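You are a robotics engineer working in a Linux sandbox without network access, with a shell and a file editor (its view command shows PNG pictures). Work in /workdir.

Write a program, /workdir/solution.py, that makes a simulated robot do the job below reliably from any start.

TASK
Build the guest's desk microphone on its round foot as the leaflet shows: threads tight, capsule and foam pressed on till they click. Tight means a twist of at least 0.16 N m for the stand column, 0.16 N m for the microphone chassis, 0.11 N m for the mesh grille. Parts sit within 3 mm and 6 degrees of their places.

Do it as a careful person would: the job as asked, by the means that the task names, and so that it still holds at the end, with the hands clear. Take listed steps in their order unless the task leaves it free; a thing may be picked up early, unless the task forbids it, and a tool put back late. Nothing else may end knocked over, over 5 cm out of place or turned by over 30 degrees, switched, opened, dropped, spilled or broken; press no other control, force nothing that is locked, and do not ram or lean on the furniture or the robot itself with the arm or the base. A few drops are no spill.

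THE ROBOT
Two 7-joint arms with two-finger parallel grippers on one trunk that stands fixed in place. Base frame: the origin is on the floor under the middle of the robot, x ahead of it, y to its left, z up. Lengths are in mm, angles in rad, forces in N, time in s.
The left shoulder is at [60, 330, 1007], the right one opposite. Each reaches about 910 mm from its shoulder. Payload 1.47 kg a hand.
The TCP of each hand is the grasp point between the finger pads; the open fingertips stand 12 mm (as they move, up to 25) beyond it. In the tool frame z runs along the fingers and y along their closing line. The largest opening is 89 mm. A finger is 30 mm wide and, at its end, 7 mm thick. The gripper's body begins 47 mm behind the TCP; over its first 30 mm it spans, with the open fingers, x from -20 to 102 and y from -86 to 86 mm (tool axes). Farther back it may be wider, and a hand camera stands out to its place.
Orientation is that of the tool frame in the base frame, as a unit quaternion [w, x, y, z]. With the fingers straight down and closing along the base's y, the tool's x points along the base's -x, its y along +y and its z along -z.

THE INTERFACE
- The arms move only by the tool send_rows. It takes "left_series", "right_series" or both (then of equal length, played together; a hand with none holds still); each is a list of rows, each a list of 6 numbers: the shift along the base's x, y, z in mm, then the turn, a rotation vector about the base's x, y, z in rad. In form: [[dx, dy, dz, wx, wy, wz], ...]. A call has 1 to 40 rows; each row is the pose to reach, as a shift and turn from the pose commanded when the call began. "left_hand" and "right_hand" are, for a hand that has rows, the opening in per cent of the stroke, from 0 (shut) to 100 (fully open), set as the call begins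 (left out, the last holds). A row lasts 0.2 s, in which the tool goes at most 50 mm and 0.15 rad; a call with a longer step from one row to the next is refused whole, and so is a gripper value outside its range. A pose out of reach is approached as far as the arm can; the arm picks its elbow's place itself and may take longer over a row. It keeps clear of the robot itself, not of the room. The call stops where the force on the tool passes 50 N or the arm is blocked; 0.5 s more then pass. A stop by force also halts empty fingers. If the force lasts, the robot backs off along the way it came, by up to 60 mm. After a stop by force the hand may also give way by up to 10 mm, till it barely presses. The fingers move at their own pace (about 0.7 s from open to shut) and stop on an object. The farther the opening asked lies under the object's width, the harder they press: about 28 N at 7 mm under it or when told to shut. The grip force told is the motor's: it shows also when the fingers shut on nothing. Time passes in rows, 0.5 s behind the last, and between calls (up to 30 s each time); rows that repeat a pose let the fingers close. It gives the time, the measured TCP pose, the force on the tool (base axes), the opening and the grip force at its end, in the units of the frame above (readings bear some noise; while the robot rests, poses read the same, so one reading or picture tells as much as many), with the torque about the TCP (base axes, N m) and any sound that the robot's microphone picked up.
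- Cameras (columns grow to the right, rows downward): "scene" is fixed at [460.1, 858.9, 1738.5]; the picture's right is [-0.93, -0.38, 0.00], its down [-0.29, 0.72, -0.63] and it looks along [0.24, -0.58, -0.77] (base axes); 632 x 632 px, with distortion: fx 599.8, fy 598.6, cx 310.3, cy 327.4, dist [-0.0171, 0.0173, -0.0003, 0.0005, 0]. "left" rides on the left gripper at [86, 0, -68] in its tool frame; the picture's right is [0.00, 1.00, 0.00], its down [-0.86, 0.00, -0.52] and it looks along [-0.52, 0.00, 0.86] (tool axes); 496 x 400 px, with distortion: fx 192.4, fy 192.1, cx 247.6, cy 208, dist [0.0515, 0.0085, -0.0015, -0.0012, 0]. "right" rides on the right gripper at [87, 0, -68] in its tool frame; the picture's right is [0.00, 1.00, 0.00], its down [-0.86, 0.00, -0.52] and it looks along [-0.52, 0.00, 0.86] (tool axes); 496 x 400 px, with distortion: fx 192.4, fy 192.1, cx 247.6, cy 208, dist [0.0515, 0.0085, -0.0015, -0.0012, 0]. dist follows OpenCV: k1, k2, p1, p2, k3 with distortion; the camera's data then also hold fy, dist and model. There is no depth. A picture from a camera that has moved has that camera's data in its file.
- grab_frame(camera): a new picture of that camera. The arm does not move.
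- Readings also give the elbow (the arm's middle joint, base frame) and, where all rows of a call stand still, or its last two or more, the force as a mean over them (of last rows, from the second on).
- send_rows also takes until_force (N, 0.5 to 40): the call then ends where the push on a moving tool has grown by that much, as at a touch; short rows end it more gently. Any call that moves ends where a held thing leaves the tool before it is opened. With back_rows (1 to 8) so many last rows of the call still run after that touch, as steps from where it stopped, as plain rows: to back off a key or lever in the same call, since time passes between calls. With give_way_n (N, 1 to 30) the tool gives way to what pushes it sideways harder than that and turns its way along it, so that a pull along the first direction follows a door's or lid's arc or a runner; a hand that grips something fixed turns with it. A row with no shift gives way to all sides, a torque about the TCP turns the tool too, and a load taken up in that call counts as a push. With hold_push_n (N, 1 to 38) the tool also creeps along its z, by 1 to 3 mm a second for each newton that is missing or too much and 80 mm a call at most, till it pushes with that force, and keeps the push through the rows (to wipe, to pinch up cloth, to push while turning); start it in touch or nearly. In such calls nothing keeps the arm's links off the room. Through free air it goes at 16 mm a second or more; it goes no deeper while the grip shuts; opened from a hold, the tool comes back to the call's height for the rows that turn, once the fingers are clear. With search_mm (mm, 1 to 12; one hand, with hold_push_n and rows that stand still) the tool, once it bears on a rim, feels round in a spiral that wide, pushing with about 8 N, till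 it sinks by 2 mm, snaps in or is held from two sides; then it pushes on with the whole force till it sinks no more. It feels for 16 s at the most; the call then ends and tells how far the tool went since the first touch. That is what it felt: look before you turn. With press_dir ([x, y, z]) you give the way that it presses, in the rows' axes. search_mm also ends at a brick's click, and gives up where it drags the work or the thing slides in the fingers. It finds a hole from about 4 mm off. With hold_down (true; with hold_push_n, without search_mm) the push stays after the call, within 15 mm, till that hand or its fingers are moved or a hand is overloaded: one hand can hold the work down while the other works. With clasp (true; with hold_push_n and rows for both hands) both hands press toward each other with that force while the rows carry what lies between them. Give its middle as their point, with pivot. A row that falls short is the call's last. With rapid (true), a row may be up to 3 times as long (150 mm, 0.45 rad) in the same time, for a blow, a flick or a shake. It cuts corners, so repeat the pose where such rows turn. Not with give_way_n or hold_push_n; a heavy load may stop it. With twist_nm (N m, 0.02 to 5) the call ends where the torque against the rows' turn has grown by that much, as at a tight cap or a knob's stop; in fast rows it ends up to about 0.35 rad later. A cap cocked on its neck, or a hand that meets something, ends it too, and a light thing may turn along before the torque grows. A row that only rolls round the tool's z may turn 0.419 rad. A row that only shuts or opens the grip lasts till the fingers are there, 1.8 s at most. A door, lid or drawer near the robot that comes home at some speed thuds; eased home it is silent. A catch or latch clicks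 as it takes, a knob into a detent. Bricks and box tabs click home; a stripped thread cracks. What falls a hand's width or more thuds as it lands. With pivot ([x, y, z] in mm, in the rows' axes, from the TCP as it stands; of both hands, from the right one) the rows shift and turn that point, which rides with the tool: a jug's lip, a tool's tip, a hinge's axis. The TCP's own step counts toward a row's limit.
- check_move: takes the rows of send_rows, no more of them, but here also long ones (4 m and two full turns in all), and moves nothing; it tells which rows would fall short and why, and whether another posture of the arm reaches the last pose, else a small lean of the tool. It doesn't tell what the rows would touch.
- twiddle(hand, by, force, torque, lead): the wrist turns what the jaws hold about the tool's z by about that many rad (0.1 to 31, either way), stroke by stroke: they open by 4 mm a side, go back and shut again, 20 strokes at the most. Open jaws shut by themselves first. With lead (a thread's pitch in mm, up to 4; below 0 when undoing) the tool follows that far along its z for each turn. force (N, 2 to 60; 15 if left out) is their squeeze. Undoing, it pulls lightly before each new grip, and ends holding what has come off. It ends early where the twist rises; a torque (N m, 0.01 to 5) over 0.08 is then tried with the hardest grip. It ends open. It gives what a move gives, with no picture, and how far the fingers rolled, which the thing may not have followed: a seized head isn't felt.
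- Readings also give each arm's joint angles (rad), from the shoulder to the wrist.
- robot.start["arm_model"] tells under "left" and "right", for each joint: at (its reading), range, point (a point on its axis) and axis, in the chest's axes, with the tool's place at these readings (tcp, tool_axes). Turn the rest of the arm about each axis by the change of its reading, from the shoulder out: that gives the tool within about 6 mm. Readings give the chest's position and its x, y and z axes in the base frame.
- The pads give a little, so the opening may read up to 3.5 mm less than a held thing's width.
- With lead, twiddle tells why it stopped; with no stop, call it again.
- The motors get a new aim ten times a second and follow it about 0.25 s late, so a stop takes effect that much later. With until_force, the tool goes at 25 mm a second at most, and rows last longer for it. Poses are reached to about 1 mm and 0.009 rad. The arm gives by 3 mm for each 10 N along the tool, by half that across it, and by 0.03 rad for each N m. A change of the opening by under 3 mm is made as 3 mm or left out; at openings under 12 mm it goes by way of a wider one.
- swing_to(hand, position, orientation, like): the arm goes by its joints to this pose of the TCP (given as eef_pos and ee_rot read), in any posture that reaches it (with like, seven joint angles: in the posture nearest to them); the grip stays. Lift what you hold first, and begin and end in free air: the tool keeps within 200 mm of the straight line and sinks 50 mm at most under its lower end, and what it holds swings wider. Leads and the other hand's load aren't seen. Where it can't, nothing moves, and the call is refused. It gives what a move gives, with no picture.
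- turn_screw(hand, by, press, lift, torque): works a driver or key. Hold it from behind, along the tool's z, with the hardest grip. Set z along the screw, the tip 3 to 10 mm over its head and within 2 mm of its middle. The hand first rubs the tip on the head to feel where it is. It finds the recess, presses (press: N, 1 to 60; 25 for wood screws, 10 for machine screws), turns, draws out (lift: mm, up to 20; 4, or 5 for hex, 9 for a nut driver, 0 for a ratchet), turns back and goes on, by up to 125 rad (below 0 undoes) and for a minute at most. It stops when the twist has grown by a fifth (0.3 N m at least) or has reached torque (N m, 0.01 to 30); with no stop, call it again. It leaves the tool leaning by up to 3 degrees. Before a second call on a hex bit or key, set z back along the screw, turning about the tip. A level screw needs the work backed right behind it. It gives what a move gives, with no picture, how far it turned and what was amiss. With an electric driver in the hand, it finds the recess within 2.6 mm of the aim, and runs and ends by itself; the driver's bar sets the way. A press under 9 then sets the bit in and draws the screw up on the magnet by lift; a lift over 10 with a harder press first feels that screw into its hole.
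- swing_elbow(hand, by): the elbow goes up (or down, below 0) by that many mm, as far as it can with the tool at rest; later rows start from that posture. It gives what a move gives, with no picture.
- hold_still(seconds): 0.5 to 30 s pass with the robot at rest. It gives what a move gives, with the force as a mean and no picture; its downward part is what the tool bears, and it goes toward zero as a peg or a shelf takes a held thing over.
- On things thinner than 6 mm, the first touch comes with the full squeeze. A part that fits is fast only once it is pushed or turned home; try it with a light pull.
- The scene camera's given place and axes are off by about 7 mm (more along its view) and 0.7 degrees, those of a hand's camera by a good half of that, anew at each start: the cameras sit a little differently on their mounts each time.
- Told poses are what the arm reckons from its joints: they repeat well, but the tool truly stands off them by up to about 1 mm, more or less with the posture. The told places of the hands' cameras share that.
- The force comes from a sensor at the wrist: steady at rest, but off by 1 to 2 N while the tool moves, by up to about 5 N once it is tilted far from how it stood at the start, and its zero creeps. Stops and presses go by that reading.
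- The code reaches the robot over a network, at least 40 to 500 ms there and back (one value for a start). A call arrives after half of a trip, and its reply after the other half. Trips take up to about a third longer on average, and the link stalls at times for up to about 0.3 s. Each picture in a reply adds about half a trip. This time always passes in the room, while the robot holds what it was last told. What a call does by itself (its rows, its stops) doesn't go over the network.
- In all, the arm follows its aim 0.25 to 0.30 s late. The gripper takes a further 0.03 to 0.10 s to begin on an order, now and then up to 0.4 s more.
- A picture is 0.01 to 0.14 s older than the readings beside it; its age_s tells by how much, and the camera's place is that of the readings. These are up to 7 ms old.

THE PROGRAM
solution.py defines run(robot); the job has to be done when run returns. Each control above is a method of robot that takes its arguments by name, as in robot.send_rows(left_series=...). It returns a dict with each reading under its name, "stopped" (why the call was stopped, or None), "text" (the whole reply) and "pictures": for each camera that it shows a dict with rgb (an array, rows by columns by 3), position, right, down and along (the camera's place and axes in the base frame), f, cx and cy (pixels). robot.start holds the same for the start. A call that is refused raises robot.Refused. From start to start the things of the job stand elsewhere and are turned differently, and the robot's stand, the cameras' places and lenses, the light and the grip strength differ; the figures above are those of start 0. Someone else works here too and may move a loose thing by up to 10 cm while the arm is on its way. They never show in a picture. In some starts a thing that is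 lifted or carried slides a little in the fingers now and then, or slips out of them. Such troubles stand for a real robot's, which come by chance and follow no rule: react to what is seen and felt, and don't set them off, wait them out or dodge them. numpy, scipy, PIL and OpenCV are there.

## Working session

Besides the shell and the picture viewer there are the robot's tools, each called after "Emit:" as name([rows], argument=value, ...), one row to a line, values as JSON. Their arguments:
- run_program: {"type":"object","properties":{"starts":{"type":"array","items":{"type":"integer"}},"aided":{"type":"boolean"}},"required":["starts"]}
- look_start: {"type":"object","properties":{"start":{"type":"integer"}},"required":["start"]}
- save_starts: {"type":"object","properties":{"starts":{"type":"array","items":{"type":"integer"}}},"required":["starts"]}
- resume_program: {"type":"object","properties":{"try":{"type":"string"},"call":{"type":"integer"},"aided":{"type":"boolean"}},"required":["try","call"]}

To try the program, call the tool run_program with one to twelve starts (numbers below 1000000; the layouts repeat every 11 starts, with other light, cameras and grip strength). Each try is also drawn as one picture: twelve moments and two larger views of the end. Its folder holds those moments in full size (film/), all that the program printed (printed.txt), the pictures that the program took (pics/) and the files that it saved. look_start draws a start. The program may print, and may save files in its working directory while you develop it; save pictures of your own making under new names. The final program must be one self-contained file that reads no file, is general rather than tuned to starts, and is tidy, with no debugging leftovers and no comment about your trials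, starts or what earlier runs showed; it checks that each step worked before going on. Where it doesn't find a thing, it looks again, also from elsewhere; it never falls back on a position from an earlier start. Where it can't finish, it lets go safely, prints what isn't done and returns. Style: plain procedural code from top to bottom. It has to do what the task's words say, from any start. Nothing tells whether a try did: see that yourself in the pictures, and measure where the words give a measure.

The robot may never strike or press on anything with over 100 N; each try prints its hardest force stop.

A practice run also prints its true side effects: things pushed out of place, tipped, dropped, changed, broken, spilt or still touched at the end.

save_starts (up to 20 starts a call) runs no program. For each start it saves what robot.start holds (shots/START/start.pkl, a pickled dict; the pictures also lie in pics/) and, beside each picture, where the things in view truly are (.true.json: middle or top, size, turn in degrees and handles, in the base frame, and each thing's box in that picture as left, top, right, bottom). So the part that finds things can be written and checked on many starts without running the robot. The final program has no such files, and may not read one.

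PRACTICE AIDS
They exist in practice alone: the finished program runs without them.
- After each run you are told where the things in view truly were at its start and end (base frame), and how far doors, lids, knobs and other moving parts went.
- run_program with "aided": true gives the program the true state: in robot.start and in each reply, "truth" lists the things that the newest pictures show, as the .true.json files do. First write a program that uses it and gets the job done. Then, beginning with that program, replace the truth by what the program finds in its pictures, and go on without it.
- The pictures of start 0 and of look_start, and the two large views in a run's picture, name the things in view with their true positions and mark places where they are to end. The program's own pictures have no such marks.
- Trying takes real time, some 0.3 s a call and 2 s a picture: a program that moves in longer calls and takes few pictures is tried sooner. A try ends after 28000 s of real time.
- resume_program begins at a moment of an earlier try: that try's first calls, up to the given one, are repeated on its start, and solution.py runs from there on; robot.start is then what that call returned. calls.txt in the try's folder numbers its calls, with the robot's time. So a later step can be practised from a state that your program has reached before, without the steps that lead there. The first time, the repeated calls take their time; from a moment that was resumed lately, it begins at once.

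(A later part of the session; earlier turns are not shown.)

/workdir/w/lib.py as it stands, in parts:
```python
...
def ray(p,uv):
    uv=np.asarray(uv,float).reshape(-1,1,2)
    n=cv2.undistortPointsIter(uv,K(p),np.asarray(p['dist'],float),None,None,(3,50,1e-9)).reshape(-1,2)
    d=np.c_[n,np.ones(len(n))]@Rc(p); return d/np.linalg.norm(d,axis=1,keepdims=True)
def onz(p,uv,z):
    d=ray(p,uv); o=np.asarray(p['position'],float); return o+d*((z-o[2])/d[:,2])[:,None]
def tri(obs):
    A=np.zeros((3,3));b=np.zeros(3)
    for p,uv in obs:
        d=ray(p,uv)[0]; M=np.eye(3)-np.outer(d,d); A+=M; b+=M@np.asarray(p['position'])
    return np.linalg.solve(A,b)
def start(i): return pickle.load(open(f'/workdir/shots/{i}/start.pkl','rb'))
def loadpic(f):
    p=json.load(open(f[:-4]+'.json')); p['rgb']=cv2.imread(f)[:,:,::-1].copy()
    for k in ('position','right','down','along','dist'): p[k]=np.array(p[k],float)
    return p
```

Emit:
look_start(start=4)

```text
time_s: 0.0
left_eef_pos: [472.0, 641.4, 999.8]
left_ee_rot: [0.0, 0.0, 1.0, 0.001]
left_ft_force: [0.0, 0.0, 0.0]
left_torque: [0.0, 0.0, 0.0]
left_grip_width: 88.8
left_grasp_force: 0.0
left_joint angles: [-0.595, 0.136, -0.054, 1.782, 0.007, 1.222, 2.489]
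left_elbow: [134.1, 383.8, 1290.0]
right_eef_pos: [323.0, -631.8, 1077.3]
right_ee_rot: [0.0, 0.0, 1.0, 0.0]
right_ft_force: [0.0, 0.0, 0.0]
right_torque: [0.0, 0.0, 0.0]
right_grip_width: 88.8
right_grasp_force: 0.0
right_joint angles: [-0.791, -0.265, -0.054, 1.998, -0.014, 1.408, 2.302]
right_elbow: [39.9, -313.0, 1303.9]
chest position: [-0.2, -0.0, 1007.0]
chest axes: [[1.0, -0.0002, 0.0], [0.0002, 1.0, 0.0], [0.0, 0.0, 1.0]]
pictures: runs/002_start4/pics/000_scene.png, runs/002_start4/pics/000_right.png, runs/002_start4/pics/000_left.png
```

View /workdir/runs/002_start4/pics/000_scene.png

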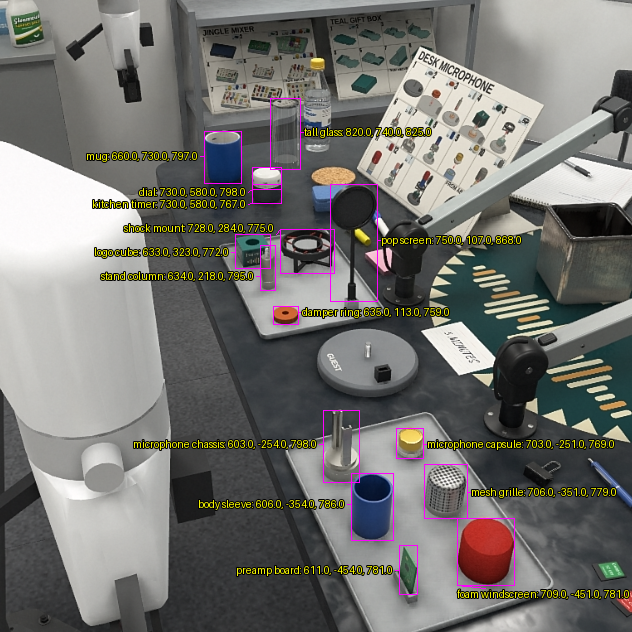

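```bash
cd /workdir/w; python3 -c "
from lib import *
def sh(i,d):
    p=dict(start(i)['pictures']['scene']); p['position']=p['position']-np.array(d); return p
p4=sh(4,[50,-50,0]);p5=sh(5,[50,50,0]);p6=sh(6,[0,50,0]);p9=sh(9,[0,-50,0]);p0=sh(0,[0,0,0]);p1=sh(1,[0,50,0])
TR=tri([(p4,[544,104]),(p5,[1455-1264,793-632]),(p6,[501,123]),(p9,[544,768-632]),(p0,[76,242]),(p1,[720-632,249])])
TL=tri([(p4,[421,47]),(p6,[398,46]),(p9,[446,679-632])])
BR=tri([(p5,[1502-1264,913-632]),(p0,[177,345]),(p1,[824-632,364])])
BL=tri([(p5,[1312-1264,980-632]),(p0,[83,548]),(p1,[727-632,555]),(p6,[338,158]),(p9,[379,795-632])])
print(TL,TR,BL,BR)
m=start(0)['arm_model']
for a in m:
  P=np.array(m[a]['point']);print(np.linalg.norm(np.diff(P,axis=0),axis=1))
for i in range(11):
  p=start(i)['pictures']['scene']
"

```

```text
[1034.53147001  649.69843474 1040.64668258] [1110.45873335  305.05077802 1019.26126329] [918.66830189 708.91366789 750.39463441] [965.03765629 281.42847717 746.28597276]
[  0.         292.98491429  52.41955742 351.15599098   0.
 123.25814375]
[  0.         292.97457228  52.58792637 351.14391636   0.
 123.29197054]
```

```bash
cd /workdir/w; python3 -c "
from lib import *
for i in range(20):
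  s=start(i)
  for a in ('left','right'): print(i,a[0],s[a+'_eef_pos'],s[a+'_ee_rot'],s[a+'_joint angles'])
for i in range(6):
  s=start(i)
  for a in ('left','right'):
    p=s['pictures'][a]; q=s[a+'_ee_rot']; R=Rot.from_quat(q[1:]+q[:1]).as_matrix()
    print(i,a,(R.T@(p['position']-s[a+'_eef_pos'])).round(1),(R.T@p['along']).round(4),(R.T@p['right']).round(4),p['f'],p['fy'],p['cx'],p['cy'],p['dist'])
"

```

```text
0 l [446.7, 672.1, 1041.4] [0.0, -0.001, 1.0, 0.0] [-0.436, 0.133, -0.312, 1.676, 0.042, 1.34, 2.388]
0 r [345.7, -610.4, 1100.4] [0.0, 0.0, 1.0, 0.001] [-0.686, -0.258, -0.077, 1.927, -0.019, 1.473, 2.382]
1 l [388.8, 251.3, 1073.8] [0.002, -0.001, 1.0, 0.0] [1.431, -0.815, -0.782, 2.15, -0.541, 1.625, -2.34]
1 r [377.1, -574.3, 1070.5] [0.0, 0.0, 1.0, 0.0] [-0.843, -0.271, 0.161, 2.021, 0.044, 1.389, 2.447]
2 l [446.1, 223.5, 1004.9] [0.0, 0.001, 1.0, 0.0] [1.314, -0.44, -0.899, 2.183, -0.358, 1.264, -2.566]
2 r [536.6, -261.4, 1010.7] [0.0, 0.001, 1.0, 0.0] [1.892, -0.56, -1.459, 1.866, -0.569, 1.381, -2.566]
3 l [419.4, 195.9, 1087.7] [0.0, 0.0, 1.0, -0.001] [1.26, -0.454, -0.705, 2.011, -0.288, 1.489, -2.51]
3 r [436.0, -158.4, 1069.1] [0.001, 0.002, 1.0, 0.0] [1.143, -0.283, -0.614, 1.983, -0.166, 1.395, -2.564]
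4 l [472.0, 641.4, 999.8] [0.0, 0.0, 1.0, 0.001] [-0.595, 0.136, -0.054, 1.782, 0.007, 1.222, 2.489]
4 r [323.0, -631.8, 1077.3] [0.0, 0.0, 1.0, 0.0] [-0.791, -0.265, -0.054, 1.998, -0.014, 1.408, 2.302]
5 l [401.8, 229.2, 1041.4] [0.0, 0.0, 1.0, 0.0] [0.641, -0.438, -0.29, 2.232, -0.126, 1.333, -2.735]
5 r [459.7, -656.7, 1080.3] [0.0, 0.0, 1.0, 0.0] [-0.497, 0.136, -0.206, 1.557, 0.028, 1.452, 2.438]
6 l [469.8, 292.5, 993.7] [0.0, 0.0, 1.0, 0.0] [1.339, -0.503, -1.066, 2.164, -0.457, 1.269, -2.665]
6 r [459.3, -657.1, 991.7] [0.0, 0.0, 1.0, 0.0] [-0.632, 0.14, -0.059, 1.799, 0.009, 1.203, 2.449]
7 l [428.9, 172.8, 1017.3] [0.0, 0.001, 1.0, 0.0] [0.684, -0.267, -0.251, 2.162, -0.07, 1.239, -2.679]
7 r [436.5, -153.8, 1006.4] [0.0, 0.0, 1.0, -0.002] [1.452, -0.342, -0.897, 2.133, -0.284, 1.243, -2.464]
8 l [402.1, 229.5, 1082.9] [0.0, 0.0, 1.0, 0.0] [0.632, -0.429, -0.271, 2.108, -0.112, 1.45, -2.744]
8 r [443.7, -132.9, 1043.2] [0.0, 0.003, 1.0, 0.0] [0.963, -0.183, -0.449, 1.997, -0.08, 1.309, -2.594]
9 l [437.8, 148.6, 1007.3] [-0.001, 0.001, 1.0, 0.0] [0.696, -0.197, -0.229, 2.128, -0.047, 1.206, -2.655]
9 r [327.8, -627.8, 1089.3] [-0.001, -0.002, 1.0, -0.001] [-0.986, -0.264, 0.126, 1.962, 0.031, 1.442, 2.271]
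10 l [441.6, 138.4, 995.9] [-0.001, 0.0, 1.0, 0.0] [0.812, -0.169, -0.326, 2.129, -0.058, 1.175, -2.628]
10 r [419.5, -195.0, 1050.6] [0.0, 0.0, 1.0, 0.0] [1.145, -0.422, -0.646, 2.121, -0.255, 1.372, -2.548]
11 l [366.2, 138.2, 1088.6] [-0.001, 0.001, 1.0, 0.001] [0.773, -0.398, -0.169, 2.077, -0.066, 1.461, -2.517]
11 r [423.5, -187.4, 1042.4] [0.0, 0.002, 1.0, 0.0] [1.148, -0.393, -0.649, 2.124, -0.239, 1.34, -2.548]
12 l [436.5, 245.5, 1049.8] [-0.001, -0.001, 1.0, 0.001] [1.204, -0.487, -0.791, 2.108, -0.344, 1.401, -2.602]
12 r [377.5, -574.4, 1089.4] [0.0, 0.0, 1.0, 0.0] [-0.846, -0.267, 0.162, 1.963, 0.044, 1.44, 2.447]
13 l [430.0, 171.6, 1040.7] [0.0, 0.0, 1.0, 0.0] [1.281, -0.37, -0.745, 2.091, -0.257, 1.337, -2.51]
13 r [348.8, -608.2, 992.2] [0.001, 0.0, 1.0, 0.0] [-0.665, -0.246, -0.093, 2.225, -0.024, 1.161, 2.396]
14 l [416.8, 200.4, 1063.9] [0.0, 0.0, 1.0, 0.0] [1.253, -0.48, -0.716, 2.091, -0.311, 1.431, -2.503]
14 r [405.4, -223.3, 1048.8] [0.0, 0.0, 1.0, 0.0] [1.127, -0.529, -0.649, 2.185, -0.316, 1.4, -2.539]
15 l [433.7, 161.0, 1072.9] [0.0, 0.0, 1.0, 0.0] [0.693, -0.241, -0.234, 1.983, -0.056, 1.395, -2.667]
15 r [323.1, -631.8, 994.3] [0.0, 0.001, 1.0, 0.001] [-0.367, -0.276, -0.443, 2.218, -0.126, 1.178, 2.396]
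16 l [407.9, 218.4, 1099.3] [0.001, 0.0, 1.0, -0.001] [0.639, -0.393, -0.258, 2.033, -0.098, 1.489, -2.735]
16 r [460.0, -656.4, 1077.6] [0.0, 0.0, 1.0, 0.0] [-0.456, 0.136, -0.251, 1.564, 0.033, 1.445, 2.433]
17 l [399.4, 233.6, 1057.5] [0.001, 0.0, 1.0, 0.0] [1.435, -0.738, -0.819, 2.164, -0.513, 1.536, -2.356]
17 r [459.1, -657.2, 1015.0] [0.0, 0.0, 1.0, 0.0] [-0.185, 0.15, -0.541, 1.744, 0.08, 1.269, 2.396]
18 l [341.4, 615.1, 1088.0] [0.0, 0.0, 1.0, 0.0] [-0.949, -0.265, 0.134, 1.967, 0.035, 1.438, 2.318]
18 r [437.8, -149.4, 1028.1] [-0.001, 0.0, 1.0, 0.0] [1.454, -0.335, -0.881, 2.07, -0.265, 1.3, -2.468]
19 l [413.5, 208.0, 1041.5] [0.001, 0.001, 1.0, 0.001] [0.663, -0.374, -0.278, 2.183, -0.105, 1.319, -2.712]
19 r [372.9, -579.2, 1084.3] [0.0, -0.001, 1.0, 0.0] [-0.859, -0.269, 0.161, 1.979, 0.042, 1.428, 2.429]
0 left [ 87.    0.3 -67.3] [-0.5194 -0.0023  0.8545] [-7.0e-04  1.0e+00  2.4e-03] 192.4 192.1 247.6 208.0 [ 0.0515  0.0085 -0.0015 -0.0012  0.    ]
0 right [ 87.    0.2 -68.6] [-0.5194 -0.0023  0.8545] [9.0e-04 1.0e+00 3.2e-03] 192.4 192.1 247.6 208.0 [ 0.0515  0.0085 -0.0015 -0.0012  0.    ]
1 left [ 86.9  -0.1 -67.6] [-0.5166 -0.0011  0.8563] [1.0e-04 1.0e+00 1.4e-03] 192.4 192.1 247.6 208.0 [ 0.0515  0.0085 -0.0015 -0.0012  0.    ]
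1 right [ 86.8  -0.5 -68.8] [-5.171e-01 -5.000e-04  8.559e-01] [3.e-04 1.e+00 8.e-04] 192.4 192.1 247.6 208.0 [ 0.0515  0.0085 -0.0015 -0.0012  0.    ]
2 left [ 86.7   0.3 -67.3] [-5.171e-01  2.000e-04  8.559e-01] [1.1e-03 1.0e+00 4.0e-04] 192.4 192.1 247.6 208.0 [ 0.0515  0.0085 -0.0015 -0.0012  0.    ]
2 right [ 86.6   0.8 -68.7] [-5.175e-01  3.000e-04  8.556e-01] [ 0.e+00  1.e+00 -4.e-04] 192.4 192.1 247.6 208.0 [ 0.0515  0.0085 -0.0015 -0.0012  0.    ]
3 left [ 86.9   0.7 -67.1] [-0.5163 -0.001   0.8564] [-2.1e-03  1.0e+00 -1.0e-04] 192.4 192.1 247.6 208.0 [ 0.0515  0.0085 -0.0015 -0.0012  0.    ]
3 right [ 87.    0.6 -68.6] [-0.5156 -0.0019  0.8568] [-0.0012  1.      0.0016] 192.4 192.1 247.6 208.0 [ 0.0515  0.0085 -0.0015 -0.0012  0.    ]
4 left [ 86.7  -0.4 -67.3] [-0.5181 -0.0016  0.8553] [-3.0e-04  1.0e+00  1.5e-03] 192.4 192.1 247.6 208.0 [ 0.0515  0.0085 -0.0015 -0.0012  0.    ]
4 right [ 86.5  -0.4 -68.6] [-5.171e-01 -8.000e-04  8.559e-01] [-8.e-04  1.e+00  4.e-04] 192.4 192.1 247.6 208.0 [ 0.0515  0.0085 -0.0015 -0.0012  0.    ]
5 left [ 84.   -0.3 -63. ] [-5.166e-01 -2.000e-04  8.562e-01] [-9.e-04  1.e+00 -2.e-04] 192.4 192.1 247.6 208.0 [ 0.0515  0.0085 -0.0015 -0.0012  0.    ]
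5 right [ 86.6  -0.5 -68.7] [-5.17e-01 -5.00e-04  8.56e-01] [-7.e-04  1.e+00  2.e-04] 192.4 192.1 247.6 208.0 [ 0.0515  0.0085 -0.0015 -0.0012  0.    ]
```

```bash
cd /workdir; cat > w/base.py <<'E'
import numpy as np, cv2, json, pickle
from scipy.spatial.transform import Rotation as Rot
S = {}
def upd(r):
    S['r'] = r
    return r
def pose(h):
    r = S['r']; q = r[h + '_ee_rot']
    return np.array(r[h + '_eef_pos'], float), Rot.from_quat([q[1], q[2], q[3], q[0]]).as_matrix()
def quat(R):
    x, y, z, w = Rot.from_matrix(R).as_quat()
    return [float(w), float(x), float(y), float(z)]
def Rz(a): return Rot.from_rotvec([0, 0, a]).as_matrix()
def Ry(a): return Rot.from_rotvec([0, a, 0]).as_matrix()
def Rx(a): return Rot.from_rotvec([a, 0, 0]).as_matrix()
def down(yaw=0.0, pitch=0.0):
    "yaw: azimuth of tool x; pitch: fingers swung toward that azimuth"
    return Rz(yaw) @ Ry(-pitch) @ np.diag([1., -1., -1.])
def rows_to(h, p, R, step=45., turn=0.14):
    p0, R0 = pose(h)
    d = np.array(p, float) - p0; w = Rot.from_matrix(R @ R0.T).as_rotvec()
    n = int(max(1, np.ceil(np.linalg.norm(d) / step), np.ceil(np.linalg.norm(w) / turn)))
    return [[float(x) for x in np.r_[d, w] * (i + 1) / n] for i in range(n)]
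def go(h, p, R, step=45., **kw):
    for _ in range(3):
        rows = rows_to(h, p, R, step)
        r = upd(S['robot'].send_rows(**{h + '_series': rows[:40]}, **kw))
        if len(rows) <= 40 or r['stopped']: break
    print('go', h, np.round(p, 1), '->', r[h + '_eef_pos'], r[h + '_joint angles'], 'F', r[h + '_ft_force'], r['stopped'], list(r.get('pictures', {})))
    return r
def swing(h, p, R, **kw):
    try:
        r = upd(S['robot'].swing_to(hand=h, position=[float(x) for x in p], orientation=quat(R), **kw))
        print('swing', h, np.round(p, 1), '->', r[h + '_eef_pos'], r[h + '_joint angles'], r['stopped'])
        return r
    except S['robot'].Refused as e:
        print('swing refused', h, p, e)
def snap(c):
    r = upd(S['robot'].grab_frame(camera=c))
    return r['pictures'][c]
E
cat > w/e1.py <<'E'
def run(robot):
    S['robot'] = robot; upd(robot.start)
    print([k for k in dir(robot) if not k.startswith('_')])
    print(robot.start.get('truth'))
    sh = np.array([-55, 50, 0.])
    BL = np.array([919, 709, 750.]) + sh; BR = np.array([965, 281, 750.]) + sh
    up = np.array([148, 18, 266.])
    r = go('left', [480, 400, 1100], pose('left')[1]); print(r['text']); print(r.keys())
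    r = swing('left', [650, 500, 1050], down(0.1, 1.45)); print(r['text'])
    r = S['robot'].grab_frame(camera='left'); print(r['text']); print(r.keys())
    go('left', [780, 540, 930], down(0.1, 1.45)); snap('left')
    go('left', [800, 620, 950], down(0.1, 1.45)); snap('left')
    go('left', [800, 460, 950], down(0.1, 1.45)); snap('left')
    snap('scene')
    print(robot.check_move(left_series=[[200, 0, 0, 0, 0, 0]])['text'])
E
cat w/base.py w/e1.py > solution.py
```

```text
(no output)
```

Emit:
run_program(starts=[7], aided=true)

```text
start 7: the program crashed; ended at 8 s after 5 calls; force stops 0; side effects: none; picture: runs/003_start7/film.png
truly, at the start (base frame, mm): damper ring middle [506.0, 204.0, 759.0], turned -91.0 degrees; logo cube middle [508.0, 414.0, 772.0], turned -91.0 degrees; shock mount middle [602.0, 373.0, 775.0], turned -91.0 degrees; preamp board middle [508.0, -350.0, 781.0], turned -96.0 degrees; body sleeve middle [517.0, -250.0, 786.0], turned -96.0 degrees; pop screen middle [620.0, 196.0, 868.0], turned -91.0 degrees; stand column middle [507.0, 309.0, 795.0], turned -91.0 degrees; microphone chassis middle [527.0, -151.0, 798.0], turned -96.0 degrees; microphone capsule middle [627.0, -161.0, 769.0], turned -96.0 degrees; mesh grille middle [616.0, -260.0, 779.0], turned -96.0 degrees; foam windscreen middle [606.0, -360.0, 781.0], turned -96.0 degrees; microphone parts tray middle [567.0, -255.0, 758.0], turned -96.0 degrees; stand parts tray middle [562.0, 313.0, 762.0], turned -91.0 degrees; round stand foot middle [620.0, 50.0, 772.0], turned -90.0 degrees; host boom swivel middle [764.0, -137.0, 847.0], turned to -0.0 degrees (shut 0.0, open 40.0); guest boom swivel middle [754.0, 221.0, 847.0], turned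 to -0.0 degrees (shut 0.0, open 40.0)
truly, at the end (base frame, mm): damper ring middle [506.0, 204.0, 759.0], turned -91.0 degrees; logo cube middle [508.0, 414.0, 772.0], turned -91.0 degrees; shock mount middle [602.0, 373.0, 775.0], turned -91.0 degrees; preamp board middle [508.0, -350.0, 781.0], turned -96.0 degrees; body sleeve middle [517.0, -250.0, 786.0], turned -96.0 degrees; pop screen middle [620.0, 196.0, 868.0], turned -91.0 degrees; stand column middle [507.0, 309.0, 795.0], turned -91.0 degrees; microphone chassis middle [527.0, -151.0, 798.0], turned -96.0 degrees; microphone capsule middle [627.0, -161.0, 769.0], turned -96.0 degrees; mesh grille middle [616.0, -260.0, 779.0], turned -96.0 degrees; foam windscreen middle [606.0, -360.0, 781.0], turned -96.0 degrees; sponge middle [760.0, 600.0, 766.0]; highlighter cap middle [746.0, 516.0, 759.0], turned 8.0 degrees; marker pen cap middle [815.0, 506.0, 759.0], turned -5.0 degrees; highlighter middle [752.0, 469.0, 758.0], turned 8.0 degrees; marker pen middle [810.0, 460.0, 758.0], turned -5.0 degrees
truly, parts that move: host boom swivel turns from 0 (shut) to 40 (open) degrees: -0 at the start, -0 to -0 on the way, -0 at the end; guest boom swivel turns from 0 (shut) to 40 (open) degrees: -0 at the start, -0 to -0 on the way, -0 at the end; dial turns from 0 (shut) to 355 (open) degrees: 0 at the start, 0 to 0 on the way, 0 at the end
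ight_torque: [0.0, 0.02, 0.0]
right_grip_width: 88.8
right_grasp_force: 0.0
right_joint angles: [1.45, -0.344, -0.897, 2.133, -0.284, 1.243, -2.464]
right_elbow: [93.0, -402.0, 1294.1]
left joints allow a turn about the tool's z of: [0.698, -6.283]
chest position: [0.0, -0.1, 1007.0]
chest axes: [[1.0, 0.0, 0.0], [0.0, 1.0, 0.0001], [0.0, -0.0001, 1.0]]
dict_keys(['stopped', 'text', 'time_s', 'left_eef_pos', 'left_ee_rot', 'left_ft_force', 'left_torque', 'left_grip_width', 'left_grasp_force', 'left_joint angles', 'left_elbow', 'right_eef_pos', 'right_ee_rot', 'right_ft_force', 'right_torque', 'right_grip_width', 'right_grasp_force', 'right_joint angles', 'right_elbow', "left joints allow a turn about the tool's z of", 'chest position', 'chest axes', 'truth', 'pictures'])
swing left [ 650  500 1050] -> [650.5, 499.7, 1049.9] [1.628, -1.237, -1.484, 2.354, 0.321, -0.918, -1.447] None
time_s: 5.5
left_eef_pos: [650.5, 499.7, 1049.9]
left_ee_rot: [-0.033, 0.748, 0.036, 0.662]
left_ft_force: [-0.1, -0.8, -1.3]
left_torque: [0.05, -0.13, 0.13]
left_grip_width: 88.8
left_grasp_force: 0.1
left_joint angles: [1.628, -1.237, -1.484, 2.354, 0.321, -0.918, -1.447]
left_elbow: [128.0, 602.1, 1107.1]
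right_eef_pos: [436.6, -153.8, 1006.4]
right_ee_rot: [0.0, 0.0, 1.0, -0.002]
right_ft_force: [0.1, 0.0, -0.3]
right_torque: [0.0, 0.03, 0.0]
right_grip_width: 88.8
right_grasp_force: 0.0
right_joint angles: [1.452, -0.344, -0.897, 2.133, -0.284, 1.243, -2.464]
right_elbow: [93.0, -402.0, 1294.1]
chest position: [0.0, -0.0, 1007.0]
chest axes: [[1.0, 0.0, -0.0001], [0.0, 1.0, 0.0], [0.0001, 0.0, 1.0]]
taken
dict_keys(['stopped', 'text', 'taken', 'truth', 'pictures'])
go left [780 540 930] -> [779.5, 540.5, 930.0] [1.977, -1.545, -1.728, 1.798, -0.009, -0.728, -1.463] F [0.0, -0.8, -1.4] None []
Traceback (most recent call last):
  File "solution.py", line 52, in run
    go('left', [800, 620, 950], down(0.1, 1.45)); snap('left')
    ~~^^^^^^^^^^^^^^^^^^^^^^^^^^^^^^^^^^^^^^^^^^
  File "solution.py", line 26, in go
    rows = rows_to(h, p, R, step)
  File "solution.py", line 20, in rows_to
    p0, R0 = pose(h)
             ~~~~^^^
  File "solution.py", line 8, in pose
    r = S['r']; q = r[h + '_ee_rot']
                    ~^^^^^^^^^^^^^^^
KeyError: 'left_ee_rot'
```

```bash
cd /workdir; sed -i "s/r = upd(S\['robot'\].grab_frame(camera=c))/r = S['robot'].grab_frame(camera=c); S['truth'] = r.get('truth')/" w/base.py; find runs/003_start7 -type f | head -40; head -c 5500 runs/003_start7/printed.txt; cat runs/003_start7/calls.txt
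```

```text
runs/003_start7/film/05_6s.png
runs/003_start7/film/10_8s.png
runs/003_start7/film/01_0s.png
runs/003_start7/film/03_6s.png
runs/003_start7/film/09_8s.png
runs/003_start7/film/04_6s.png
runs/003_start7/film/02_0s.png
runs/003_start7/film/00_0s.png
runs/003_start7/film/07_6s.png
runs/003_start7/film/08_6s.png
runs/003_start7/film/11_8s.png
runs/003_start7/film/06_6s.png
runs/003_start7/calls.txt
runs/003_start7/solution.py
runs/003_start7/printed.txt
runs/003_start7/pics/000_scene.png
runs/003_start7/pics/000_left.json
runs/003_start7/pics/000_left.png
runs/003_start7/pics/006_left.json
runs/003_start7/pics/000_scene.json
runs/003_start7/pics/004_left.json
runs/003_start7/pics/004_left.png
runs/003_start7/pics/006_left.png
runs/003_start7/pics/000_right.png
runs/003_start7/pics/000_right.json
runs/003_start7/film.png
['Refused', 'start']
[{'name': 'damper ring', 'centre': [506.0, 204.0, 759.0], 'size': [42.0, 42.0, 10.0], 'yaw': -91.0, 'tilt': 0, 'foot_top_z': [754.0, 764.0]}, {'name': 'logo cube', 'centre': [508.0, 414.0, 772.0], 'size': [52.0, 52.0, 36.0], 'yaw': -91.0, 'tilt': 0, 'foot_top_z': [754.0, 790.0]}, {'name': 'shock mount', 'centre': [602.0, 373.0, 775.0], 'size': [100.0, 100.0, 42.0], 'yaw': -91.0, 'tilt': 0, 'foot_top_z': [754.0, 796.0]}, {'name': 'preamp board', 'centre': [508.0, -350.0, 781.0], 'size': [31.0, 2.0, 54.0], 'yaw': -96.0, 'tilt': 3, 'foot_top_z': [754.0, 808.0]}, {'name': 'body sleeve', 'centre': [517.0, -250.0, 786.0], 'size': [48.0, 48.0, 64.0], 'yaw': -96.0, 'tilt': 0, 'foot_top_z': [754.0, 818.0]}, {'name': 'pop screen', 'centre': [620.0, 196.0, 868.0], 'size': [14.0, 76.0, 228.0], 'yaw': -91.0, 'tilt': 2, 'foot_top_z': [754.0, 982.0]}, {'name': 'stand column', 'centre': [507.0, 309.0, 795.0], 'size': [24.0, 24.0, 82.0], 'yaw':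 -91.0, 'tilt': 0, 'foot_top_z': [754.0, 836.0]}, {'name': 'microphone chassis', 'centre': [527.0, -151.0, 798.0], 'size': [48.0, 48.0, 88.0], 'yaw': -96.0, 'tilt': 0, 'foot_top_z': [754.0, 842.0]}, {'name': 'microphone capsule', 'centre': [627.0, -161.0, 769.0], 'size': [36.0, 36.0, 30.0], 'yaw': -96.0, 'tilt': 0, 'foot_top_z': [754.0, 784.0]}, {'name': 'mesh grille', 'centre': [616.0, -260.0, 779.0], 'size': [48.0, 48.0, 50.0], 'yaw': -96.0, 'tilt': 0, 'foot_top_z': [754.0, 804.0]}, {'name': 'foam windscreen', 'centre': [606.0, -360.0, 781.0], 'size': [59.0, 59.0, 54.0], 'yaw': -96.0, 'tilt': 0, 'foot_top_z': [754.0, 808.0]}, {'name': 'microphone parts tray', 'centre': [567.0, -255.0, 758.0], 'size': [320.0, 220.0, 16.0], 'yaw': -96.0, 'tilt': 0, 'foot_top_z': [750.0, 766.0]}, {'name': 'stand parts tray', 'centre': [562.0, 313.0, 762.0], 'size': [320.0, 220.0, 24.0], 'yaw': -91.0, 'tilt': 0, 'foot_top_z': [750.0, 774.0]}, {'name': 'round stand foot', 'centre': [620.0, 50.0, 772.0], 'size': [156.0, 156.0, 44.0], 'yaw': -90.0, 'tilt': 0, 'foot_top_z': [750.0, 794.0]}, {'name': 'host boom swivel', 'centre': [764.0, -137.0, 847.0], 'moves': 'turns', 'axis': [0.0, 0.0, 1.0], 'pivot': [765.0, -138.0, 750.0], 'now': -0.0, 'shut_open': [0.0, 40.0]}, {'name': 'guest boom swivel', 'centre': [754.0, 221.0, 847.0], 'moves': 'turns', 'axis': [0.0, 0.0, 1.0], 'pivot': [755.0, 220.0, 750.0], 'now': -0.0, 'shut_open': [0.0, 40.0]}]
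go left [ 480  400 1100] -> [480.3, 399.7, 1100.7] [1.004, -0.346, -0.967, 1.833, -0.281, 1.515, -3.063] F [-0.1, -0.2, 0.4] None []
time_s: 1.9
left_eef_pos: [480.3, 399.7, 1100.7]
left_ee_rot: [-0.001, 0.002, 1.0, -0.001]
left_ft_force: [-0.1, -0.2, 0.4]
left_torque: [0.01, -0.02, 0.0]
left_grip_width: 88.8
left_grasp_force: 0.1
left_joint angles: [1.004, -0.346, -0.967, 1.833, -0.281, 1.515, -3.063]
left_elbow: [57.9, 413.1, 1293.0]
right_eef_pos: [436.5, -154.0, 1006.4]
right_ee_rot: [0.0, 0.0, 1.0, -0.002]
right_ft_force: [0.1, 0.0, 0.0]
right_torque: [0.0, 0.02, 0.0]
right_grip_width: 88.8
right_grasp_force: 0.0
right_joint angles: [1.45, -0.344, -0.897, 2.133, -0.284, 1.243, -2.464]
right_elbow: [93.0, -402.0, 1294.1]
left joints allow a turn about the tool's z of: [0.698, -6.283]
chest position: [0.0, -0.1, 1007.0]
chest axes: [[1.0, 0.0, 0.0], [0.0, 1.0, 0.0001], [0.0, -0.0001, 1.0]]
dict_keys(['stopped', 'text', 'time_s', 'left_eef_pos', 'left_ee_rot', 'left_ft_force', 'left_torque', 'left_grip_width', 'left_grasp_force', 'left_joint angles', 'left_elbow', 'right_eef_pos', 'right_ee_rot', 'right_ft_force', 'right_torque', 'right_grip_width', 'right_grasp_force', 'right_joint angles', 'right_elbow', "left joints allow a turn about the tool's z of", 'chest position', 'chest axes', 'truth', 'pictures'])
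swing left [ 650  500 1050] -> [650.5, 499.7, 1049.9] [1.628, -1.237, -1.484, 2.354, 0.321, -0.918, -1.447] None
time_s: 5.5
left_eef_pos: [650.5, 499.7, 1049.9]
left_ee_rot: [-0.033, 0.748, 0.036, 0.662]
left_ft_force: [-0.1, -0.8, -1.3]
left_torque: [0.05, -0.13, 0.13]
left_grip_width: 88.8
left_grasp_force: 0.1
left_joint angles: [1.628, -1.237, -1.484, 2.354, 0.321, -0.918, -1.447]
left_elbow: [128.0, 602.1, 1107.1]
right_eef_pos: [436.6, -153.8, 1006.4]
right_ee_rot: [0.0, 0.0, 1.0, -0.002]
right_ft_force: [0.1, 0.0, -0.3]
right_torque: [0.0, 0.03, 0.0]
right_grip_width: 88.8
right_grasp_force: 0.0
right_joint angles: [1.452, -0.344, -0.897, 2.133, -0.284, 1.243, -2.464]
right_elbow: [93.0, -402.0, 1294.1]
chest position: [0.0, -0.0, 1007.0]
chest axes: [[1.0, 0.0, -0.0001], [0.0, 1.0, 0.0], [0.0001, 0.0, 1.0]]
taken
dict_keys(['stopped', 'text', 'taken', 'truth', 'pictures'])
go left [780 540 930] -> [779.5, 540.5, 930.0] [1.977, -1.545, -1.728, 1.798, -0.009, -0.728, -1.463] F [0.0, -0.8, -1.4] None []
Traceback (most recent call last):
  File "solution.py", line 52, in run
    go('left', [800, 620, 950], down(0.1, 1.45)); snap('left')
    ~~^^^^^^^^^^^^^^^^^^^^^^^^^^^^^^^^^^^^^^^^^^
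  File "solution.py", line 26, in go
    rows = rows_to(h, p, R, step)
  File "solution.py", line 20, in rows_to
    p0, R0 = pose(h)
             ~~~~^^^
  File "solution.py", line 8, in pose
    r = S['r']; q = r[h + '_ee_rot']
                    ~^^^^^^^^^^^^^^^
KeyError: 'left_ee_rot'
1 1.9 s send_rows
2 5.5 s swing_to
3 5.7 s grab_frame
4 7.5 s send_rows
5 7.7 s grab_frame
```

View /workdir/runs/003_start7/film.png

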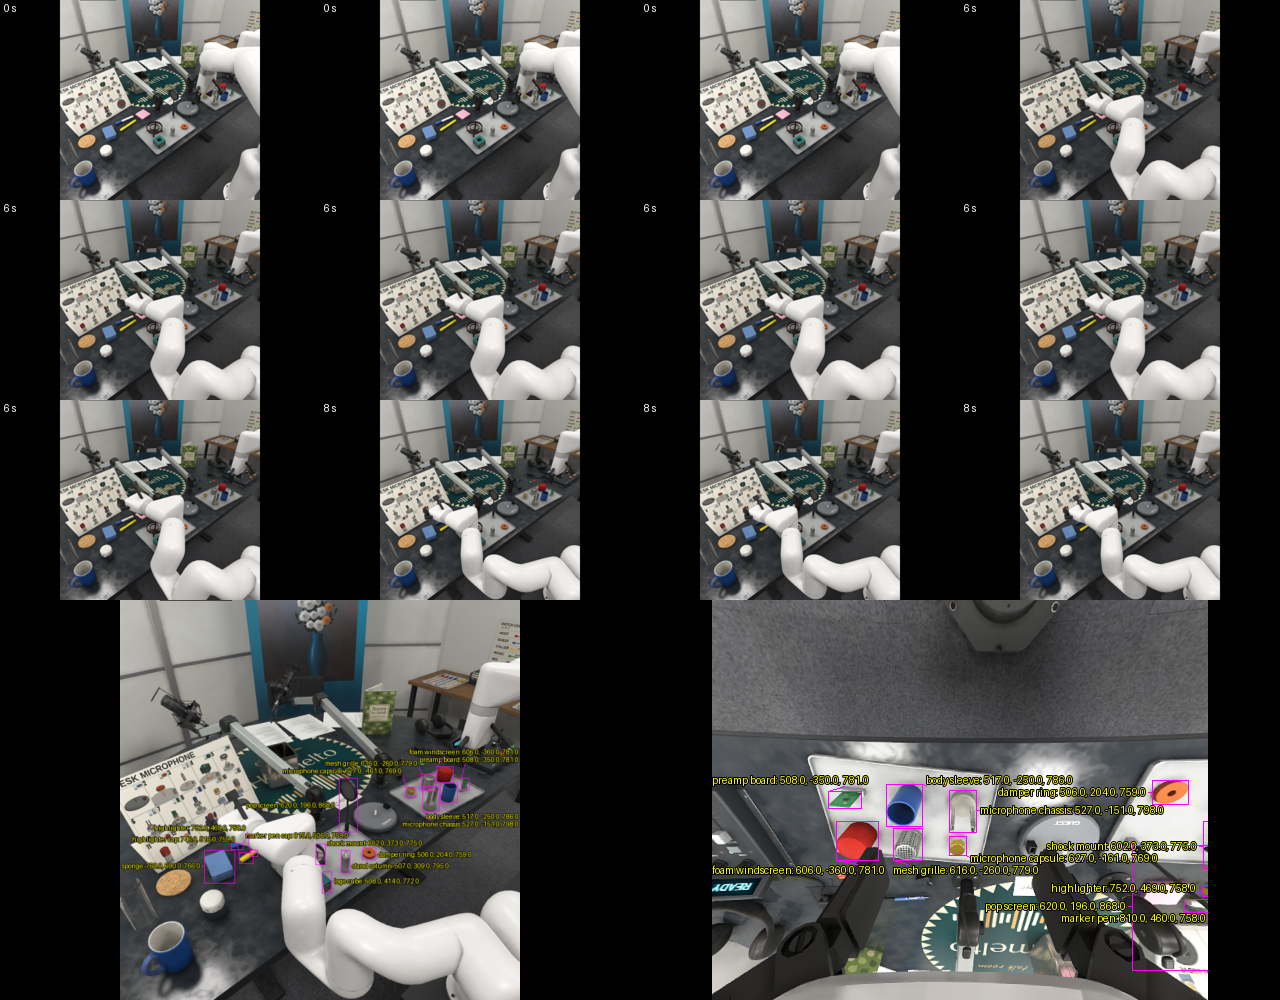

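```bash
cd /workdir; python3 -c "
import cv2
a=cv2.imread('runs/003_start7/pics/006_left.png')
cv2.imwrite('w/a.png',cv2.resize(a,None,fx=3,fy=3,interpolation=cv2.INTER_CUBIC))"
```

```text
(no output)
```

View /workdir/w/a.png

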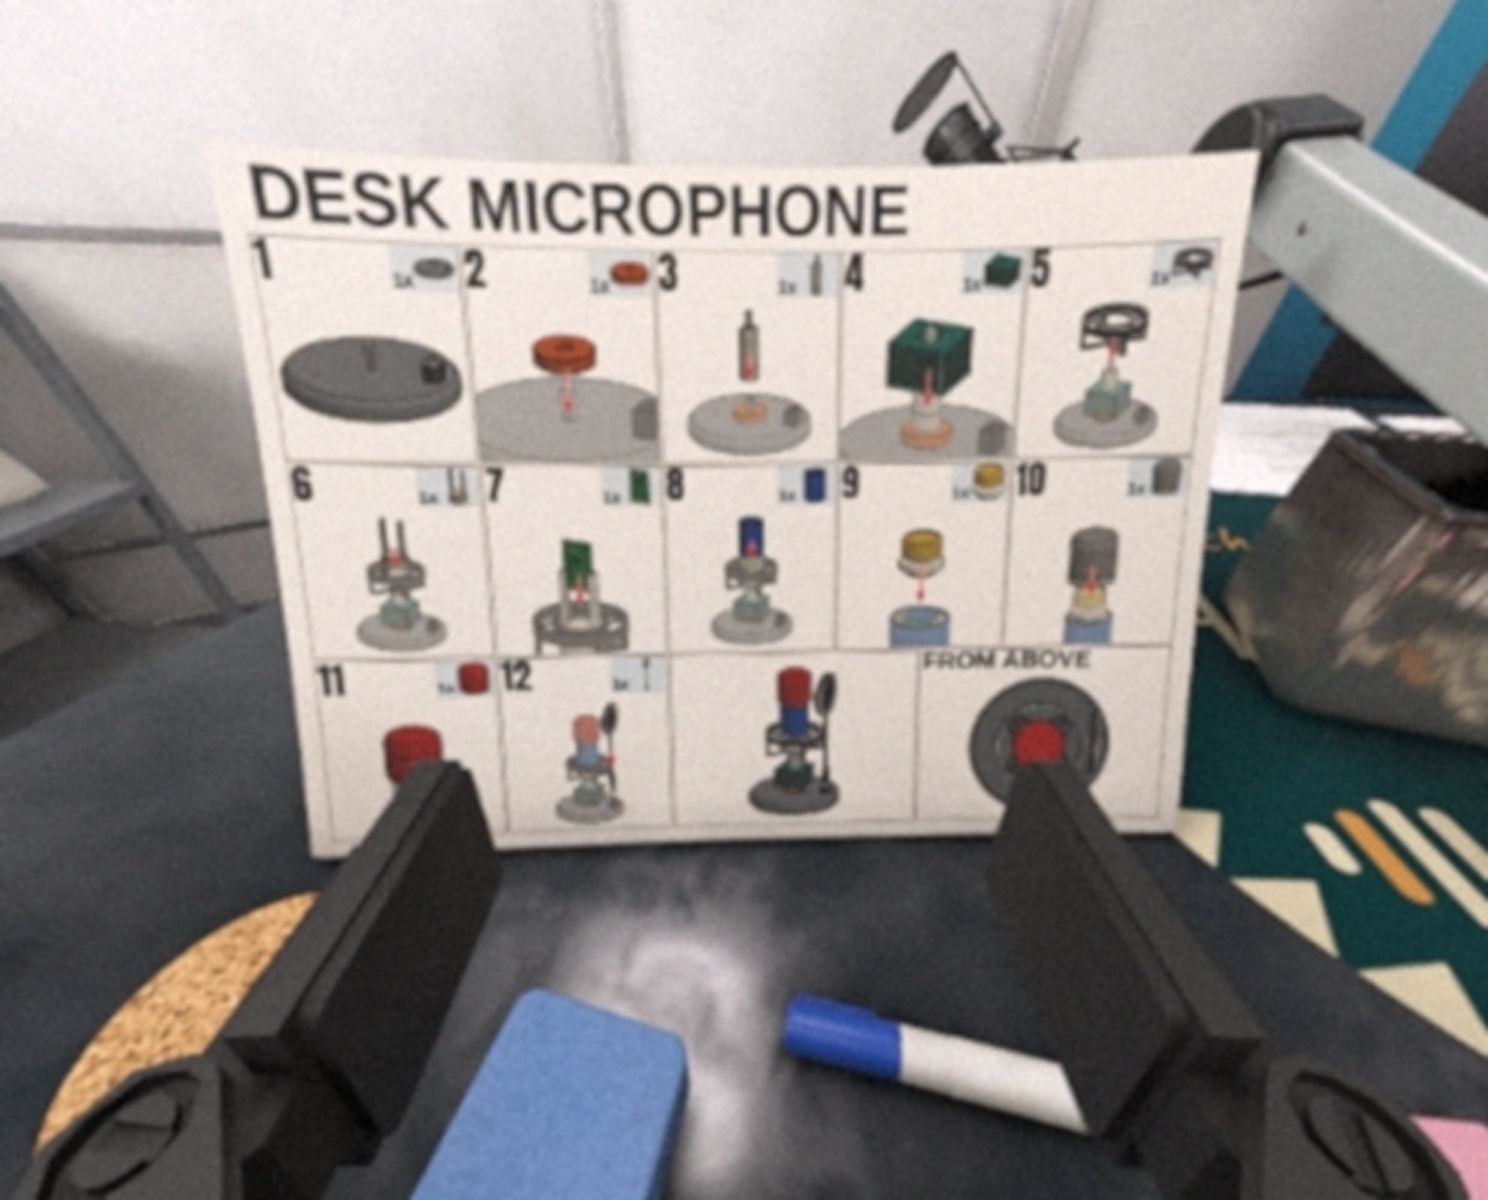

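```bash
cd /workdir/w; python3 -c "
from lib import *
p=loadpic('../runs/003_start7/pics/006_left.png')
B=onz(p,np.array([[312,857],[1180,833]])/3,751);print(B,np.linalg.norm(B[0]-B[1]))
e=B[1]-B[0];e/=np.linalg.norm(e)
for b,uv in zip(B,np.array([[207,142],[1259,152]])/3):
    d=ray(p,uv)[0];t=(b-p['position'])@e/(d@e);print(p['position']+t*d)
"

```

```text
[[861.65774101 761.12384383 751.        ]
 [919.2879087  328.38470406 751.        ]] 436.55973167097096
[1017.44124848  781.87036023 1020.53678082]
[1075.80454356  349.22885493 1019.90469496]
```

```bash
cd /workdir; cat > w/e1.py <<'E'
def shot(c, name):
    p = snap(c); S.setdefault('shots', {})[name] = dict(p, tool=pose(c) if c != 'scene' else None)
def run(robot):
    S['robot'] = robot; upd(robot.start)
    T = {t['name'].split()[-1]: np.array(t['centre']) for t in robot.start['truth']}
    BL = np.array([862, 761, 751.]); BR = np.array([919, 328, 751.]); up = np.array([156, 21, 269.]); n = np.array([-.858, -.114, .5])
    try:
        go('left', [480, 400, 1100], pose('left')[1])
        swing('left', [700, 500, 1000], down(0.13, 1.1))
        for k, (u, v) in enumerate([(.7, .36), (.45, .36), (.2, .3), (.2, .15), (.45, .15), (.72, .15), (.75, .0), (.55, .0), (.25, .0)]):
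            p = BL + u * (BR - BL) + v * up + 45 * n; p[2] = max(p[2], 800)
            go('left', p, down(0.13, 1.1)); shot('left', f'leaf{k}')
        go('left', [600, 500, 1000], down(0.13, 1.1))
        swing('left', [480, 450, 1000], down(np.pi), like=[-0.3, 0, 0, 1.8, 0, 1.3, 2.8])
        for nm, z in (('cube', 815), ('column', 860), ('ring', 800)):
            c = T[nm]
            go('left', [c[0], c[1], 870], down(np.pi - .8)); go('left', [c[0], c[1], z], down(np.pi - .8)); shot('left', nm + '0')
            go('left', [c[0], c[1], 870], down(np.pi - .8))
        c = T['mount']
        go('left', [c[0], c[1], 870], down(np.pi / 2)); go('left', [c[0], c[1], 820], down(np.pi / 2)); shot('left', 'mount0')
        go('left', [c[0], c[1] - 50, 820], down(np.pi / 2)); shot('left', 'mount1')
        go('left', [c[0], c[1] + 80, 820], down(np.pi / 2)); go('left', [c[0], c[1] + 80, 785], down(np.pi / 2)); shot('left', 'mount2')
        go('left', [c[0], c[1] + 70, 785], down(np.pi / 2, -.5)); shot('left', 'mount3')
        go('left', [c[0], c[1] + 70, 870], down(np.pi / 2))
        go('left', [c[0] - 86, c[1], 860], down(0)); shot('left', 'mount4')
        for nm, z in (('cube', 800), ('column', 830), ('ring', 790)):
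            c = T[nm]
            go('left', [c[0] - 86, c[1], 870], down(0)); go('left', [c[0] - 86, c[1], z], down(0)); shot('left', nm + '1')
            go('left', [c[0] - 86, c[1], 870], down(0))
        go('left', [400, 400, 1000], down(0))
        # right
        swing('right', [480, -250, 950], down(np.pi + .8))
        for nm, z in (('chassis', 865), ('sleeve', 845), ('board', 830), ('windscreen', 835), ('grille', 830), ('capsule', 815)):
            c = T[nm]
            go('right', [c[0], c[1], 875], down(np.pi + .8)); go('right', [c[0], c[1], z], down(np.pi + .8)); shot('right', nm + '0')
            go('right', [c[0], c[1], 875], down(np.pi + .8))
        c = T['foot']
        go('right', [c[0], c[1] - 20, 875], down(-np.pi / 2)); go('right', [c[0], c[1] - 20, 820], down(-np.pi / 2)); shot('right', 'foot0')
        go('right', [c[0] - 86, c[1] - 40, 875], down(0)); go('right', [c[0] - 86, c[1] - 40, 800], down(0)); shot('right', 'foot1')
        go('right', [c[0] - 86, c[1] - 40, 875], down(0))
        for nm, z in (('chassis', 840), ('sleeve', 820), ('board', 810), ('windscreen', 835), ('grille', 845), ('capsule', 865)):
            c = T[nm]
            go('right', [c[0] - 86, c[1], 875], down(0)); go('right', [c[0] - 86, c[1], z], down(0)); shot('right', nm + '1')
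            go('right', [c[0] - 86, c[1], 875], down(0))
    finally:
        pickle.dump(S['shots'], open('shots.pkl', 'wb'))
E
cat w/base.py w/e1.py > solution.py
```

```text
(no output)
```

Emit:
run_program(starts=[18], aided=true)

```text
start 18: the program ran to its end; ended at 129 s after 116 calls; force stops 0; side effects: none; picture: runs/004_start18/film.png
truly, at the start (base frame, mm): damper ring middle [506.0, 204.0, 759.0], turned -91.0 degrees; logo cube middle [508.0, 414.0, 772.0], turned -91.0 degrees; shock mount middle [602.0, 373.0, 775.0], turned -91.0 degrees; preamp board middle [508.0, -350.0, 781.0], turned -96.0 degrees; body sleeve middle [517.0, -250.0, 786.0], turned -96.0 degrees; pop screen middle [620.0, 196.0, 868.0], turned -91.0 degrees; stand column middle [507.0, 309.0, 795.0], turned -91.0 degrees; microphone chassis middle [527.0, -151.0, 798.0], turned -96.0 degrees; microphone capsule middle [627.0, -161.0, 769.0], turned -96.0 degrees; mesh grille middle [616.0, -260.0, 779.0], turned -96.0 degrees; foam windscreen middle [606.0, -360.0, 781.0], turned -96.0 degrees; microphone parts tray middle [567.0, -255.0, 758.0], turned -96.0 degrees; host boom swivel middle [764.0, -137.0, 847.0], turned to -0.0 degrees (shut 0.0, open 40.0); round stand foot middle [620.0, 50.0, 772.0], turned -90.0 degrees; dial middle [630.0, 680.0, 798.0], turned to 0.0 degrees (shut 0.0, open 355.0); binder clip middle [760.0, -240.0, 758.0], turned -70.0 degrees
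truly, at the end (base frame, mm): damper ring middle [506.0, 204.0, 759.0], turned -91.0 degrees; logo cube middle [508.0, 414.0, 772.0], turned -91.0 degrees; shock mount middle [602.0, 373.0, 775.0], turned -91.0 degrees; preamp board middle [508.0, -350.0, 781.0], turned -96.0 degrees; body sleeve middle [517.0, -250.0, 786.0], turned -96.0 degrees; pop screen middle [620.0, 196.0, 868.0], turned -91.0 degrees; stand column middle [507.0, 309.0, 795.0], turned -91.0 degrees; microphone chassis middle [527.0, -151.0, 798.0], turned -96.0 degrees; microphone capsule middle [627.0, -161.0, 769.0], turned -96.0 degrees; mesh grille middle [591.0, -244.0, 779.0], turned -94.0 degrees; foam windscreen middle [606.0, -360.0, 781.0], turned -96.0 degrees; microphone parts tray middle [567.0, -255.0, 758.0], turned -96.0 degrees; host boom swivel middle [764.0, -137.0, 847.0], turned to -0.0 degrees (shut 0.0, open 40.0); binder clip middle [760.0, -240.0, 758.0], turned -70.0 degrees; round stand foot middle [620.0, 50.0, 772.0], turned -90.0 degrees; stand parts tray middle [562.0, 313.0, 762.0], turned -91.0 degrees
truly, parts that move: host boom swivel turns from 0 (shut) to 40 (open) degrees: -0 at the start, -0 to -0 on the way, -0 at the end; dial turns from 0 (shut) to 355 (open) degrees: 0 at the start, 0 to 0 on the way, 0 at the end; guest boom swivel turns from 0 (shut) to 40 (open) degrees: -0 at the start, -0 to -0 on the way, -0 at the end; guest fader slides from 0 (shut) to 60 (open) mm: 60 at the start, 60 to 60 on the way, 60 at the end; guest mute button slides from 0 (shut) to 2 (open) mm: -0 at the start, -0 to -0 on the way, -0 at the end; host fader slides from 0 (shut) to 60 (open) mm: 60 at the start, 60 to 60 on the way, 60 at the end
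, -0.997, 1.803, 1.62, 0.997, 1.351, 0.058] F [0.3, -0.3, 0.2] None []
go right [ 441. -151.  875.] -> [441.1, -151.5, 874.5] [-1.189, -0.873, 1.45, 2.288, 0.953, 1.21, -0.262] F [0.1, -0.8, 0.4] None []
go right [ 441. -151.  840.] -> [440.2, -151.1, 839.3] [-1.236, -0.895, 1.553, 2.313, 1.025, 1.147, -0.293] F [-0.1, -0.2, 0.2] None []
go right [ 441. -151.  875.] -> [441.5, -150.7, 875.8] [-1.185, -0.874, 1.449, 2.286, 0.951, 1.208, -0.26] F [0.3, -0.1, 0.4] None []
go right [ 431. -250.  875.] -> [431.0, -249.7, 874.6] [-1.236, -0.838, 1.332, 2.435, 0.904, 1.164, -0.48] F [-0.1, -0.1, 0.3] None []
go right [ 431. -250.  820.] -> [430.9, -249.9, 820.0] [-1.332, -0.817, 1.527, 2.473, 1.014, 1.028, -0.522] F [-0.1, 0.0, 0.7] None []
go right [ 431. -250.  875.] -> [430.9, -249.8, 875.4] [-1.225, -0.836, 1.325, 2.44, 0.904, 1.157, -0.48] F [-0.2, 0.1, 0.2] None []
go right [ 422. -350.  875.] -> [421.8, -350.3, 874.1] [-1.391, -0.752, 1.257, 2.503, 0.831, 1.098, -0.7] F [-0.2, -0.2, 0.3] None []
go right [ 422. -350.  810.] -> [421.9, -349.8, 811.0] [-1.532, -0.696, 1.517, 2.548, 0.942, 0.904, -0.735] F [0.0, -0.2, -0.1] None []
go right [ 422. -350.  875.] -> [422.3, -349.8, 874.9] [-1.384, -0.752, 1.257, 2.503, 0.822, 1.091, -0.696] F [0.0, -0.1, 0.0] None []
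go right [ 520. -360.  875.] -> [520.2, -360.8, 874.6] [-1.857, -0.667, 1.644, 2.157, 0.775, 1.082, -0.623] F [0.1, -0.3, 0.4] None []
go right [ 520. -360.  835.] -> [520.0, -360.0, 834.9] [-1.925, -0.696, 1.763, 2.192, 0.843, 0.991, -0.663] F [-0.4, -0.5, -0.1] None []
go right [ 520. -360.  875.] -> [520.3, -359.2, 875.5] [-1.845, -0.667, 1.634, 2.164, 0.784, 1.077, -0.627] F [0.2, -0.1, 0.5] None []
go right [ 530. -260.  875.] -> [529.4, -260.7, 874.7] [-1.696, -0.724, 1.667, 2.103, 0.819, 1.122, -0.435] F [-0.2, -0.8, 0.0] None []
go right [ 530. -260.  845.] -> [530.0, -259.7, 844.3] [-1.745, -0.749, 1.752, 2.122, 0.869, 1.063, -0.459] F [0.2, -0.3, 0.3] None []
go right [ 530. -260.  875.] -> [530.9, -259.7, 876.3] [-1.693, -0.712, 1.667, 2.105, 0.817, 1.11, -0.435] F [-0.2, -0.2, 0.2] None []
go right [ 541. -161.  875.] -> [540.7, -161.4, 874.0] [-1.648, -0.777, 1.761, 1.963, 0.841, 1.164, -0.232] F [0.2, -0.4, 0.6] None []
go right [ 541. -161.  865.] -> [540.2, -160.8, 865.3] [-1.651, -0.782, 1.777, 1.977, 0.862, 1.14, -0.234] F [0.1, -0.3, 0.8] None []
go right [ 541. -161.  875.] -> [541.5, -160.9, 875.6] [-1.658, -0.77, 1.766, 1.957, 0.841, 1.171, -0.236] F [-0.1, -0.4, -0.1] None []
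```

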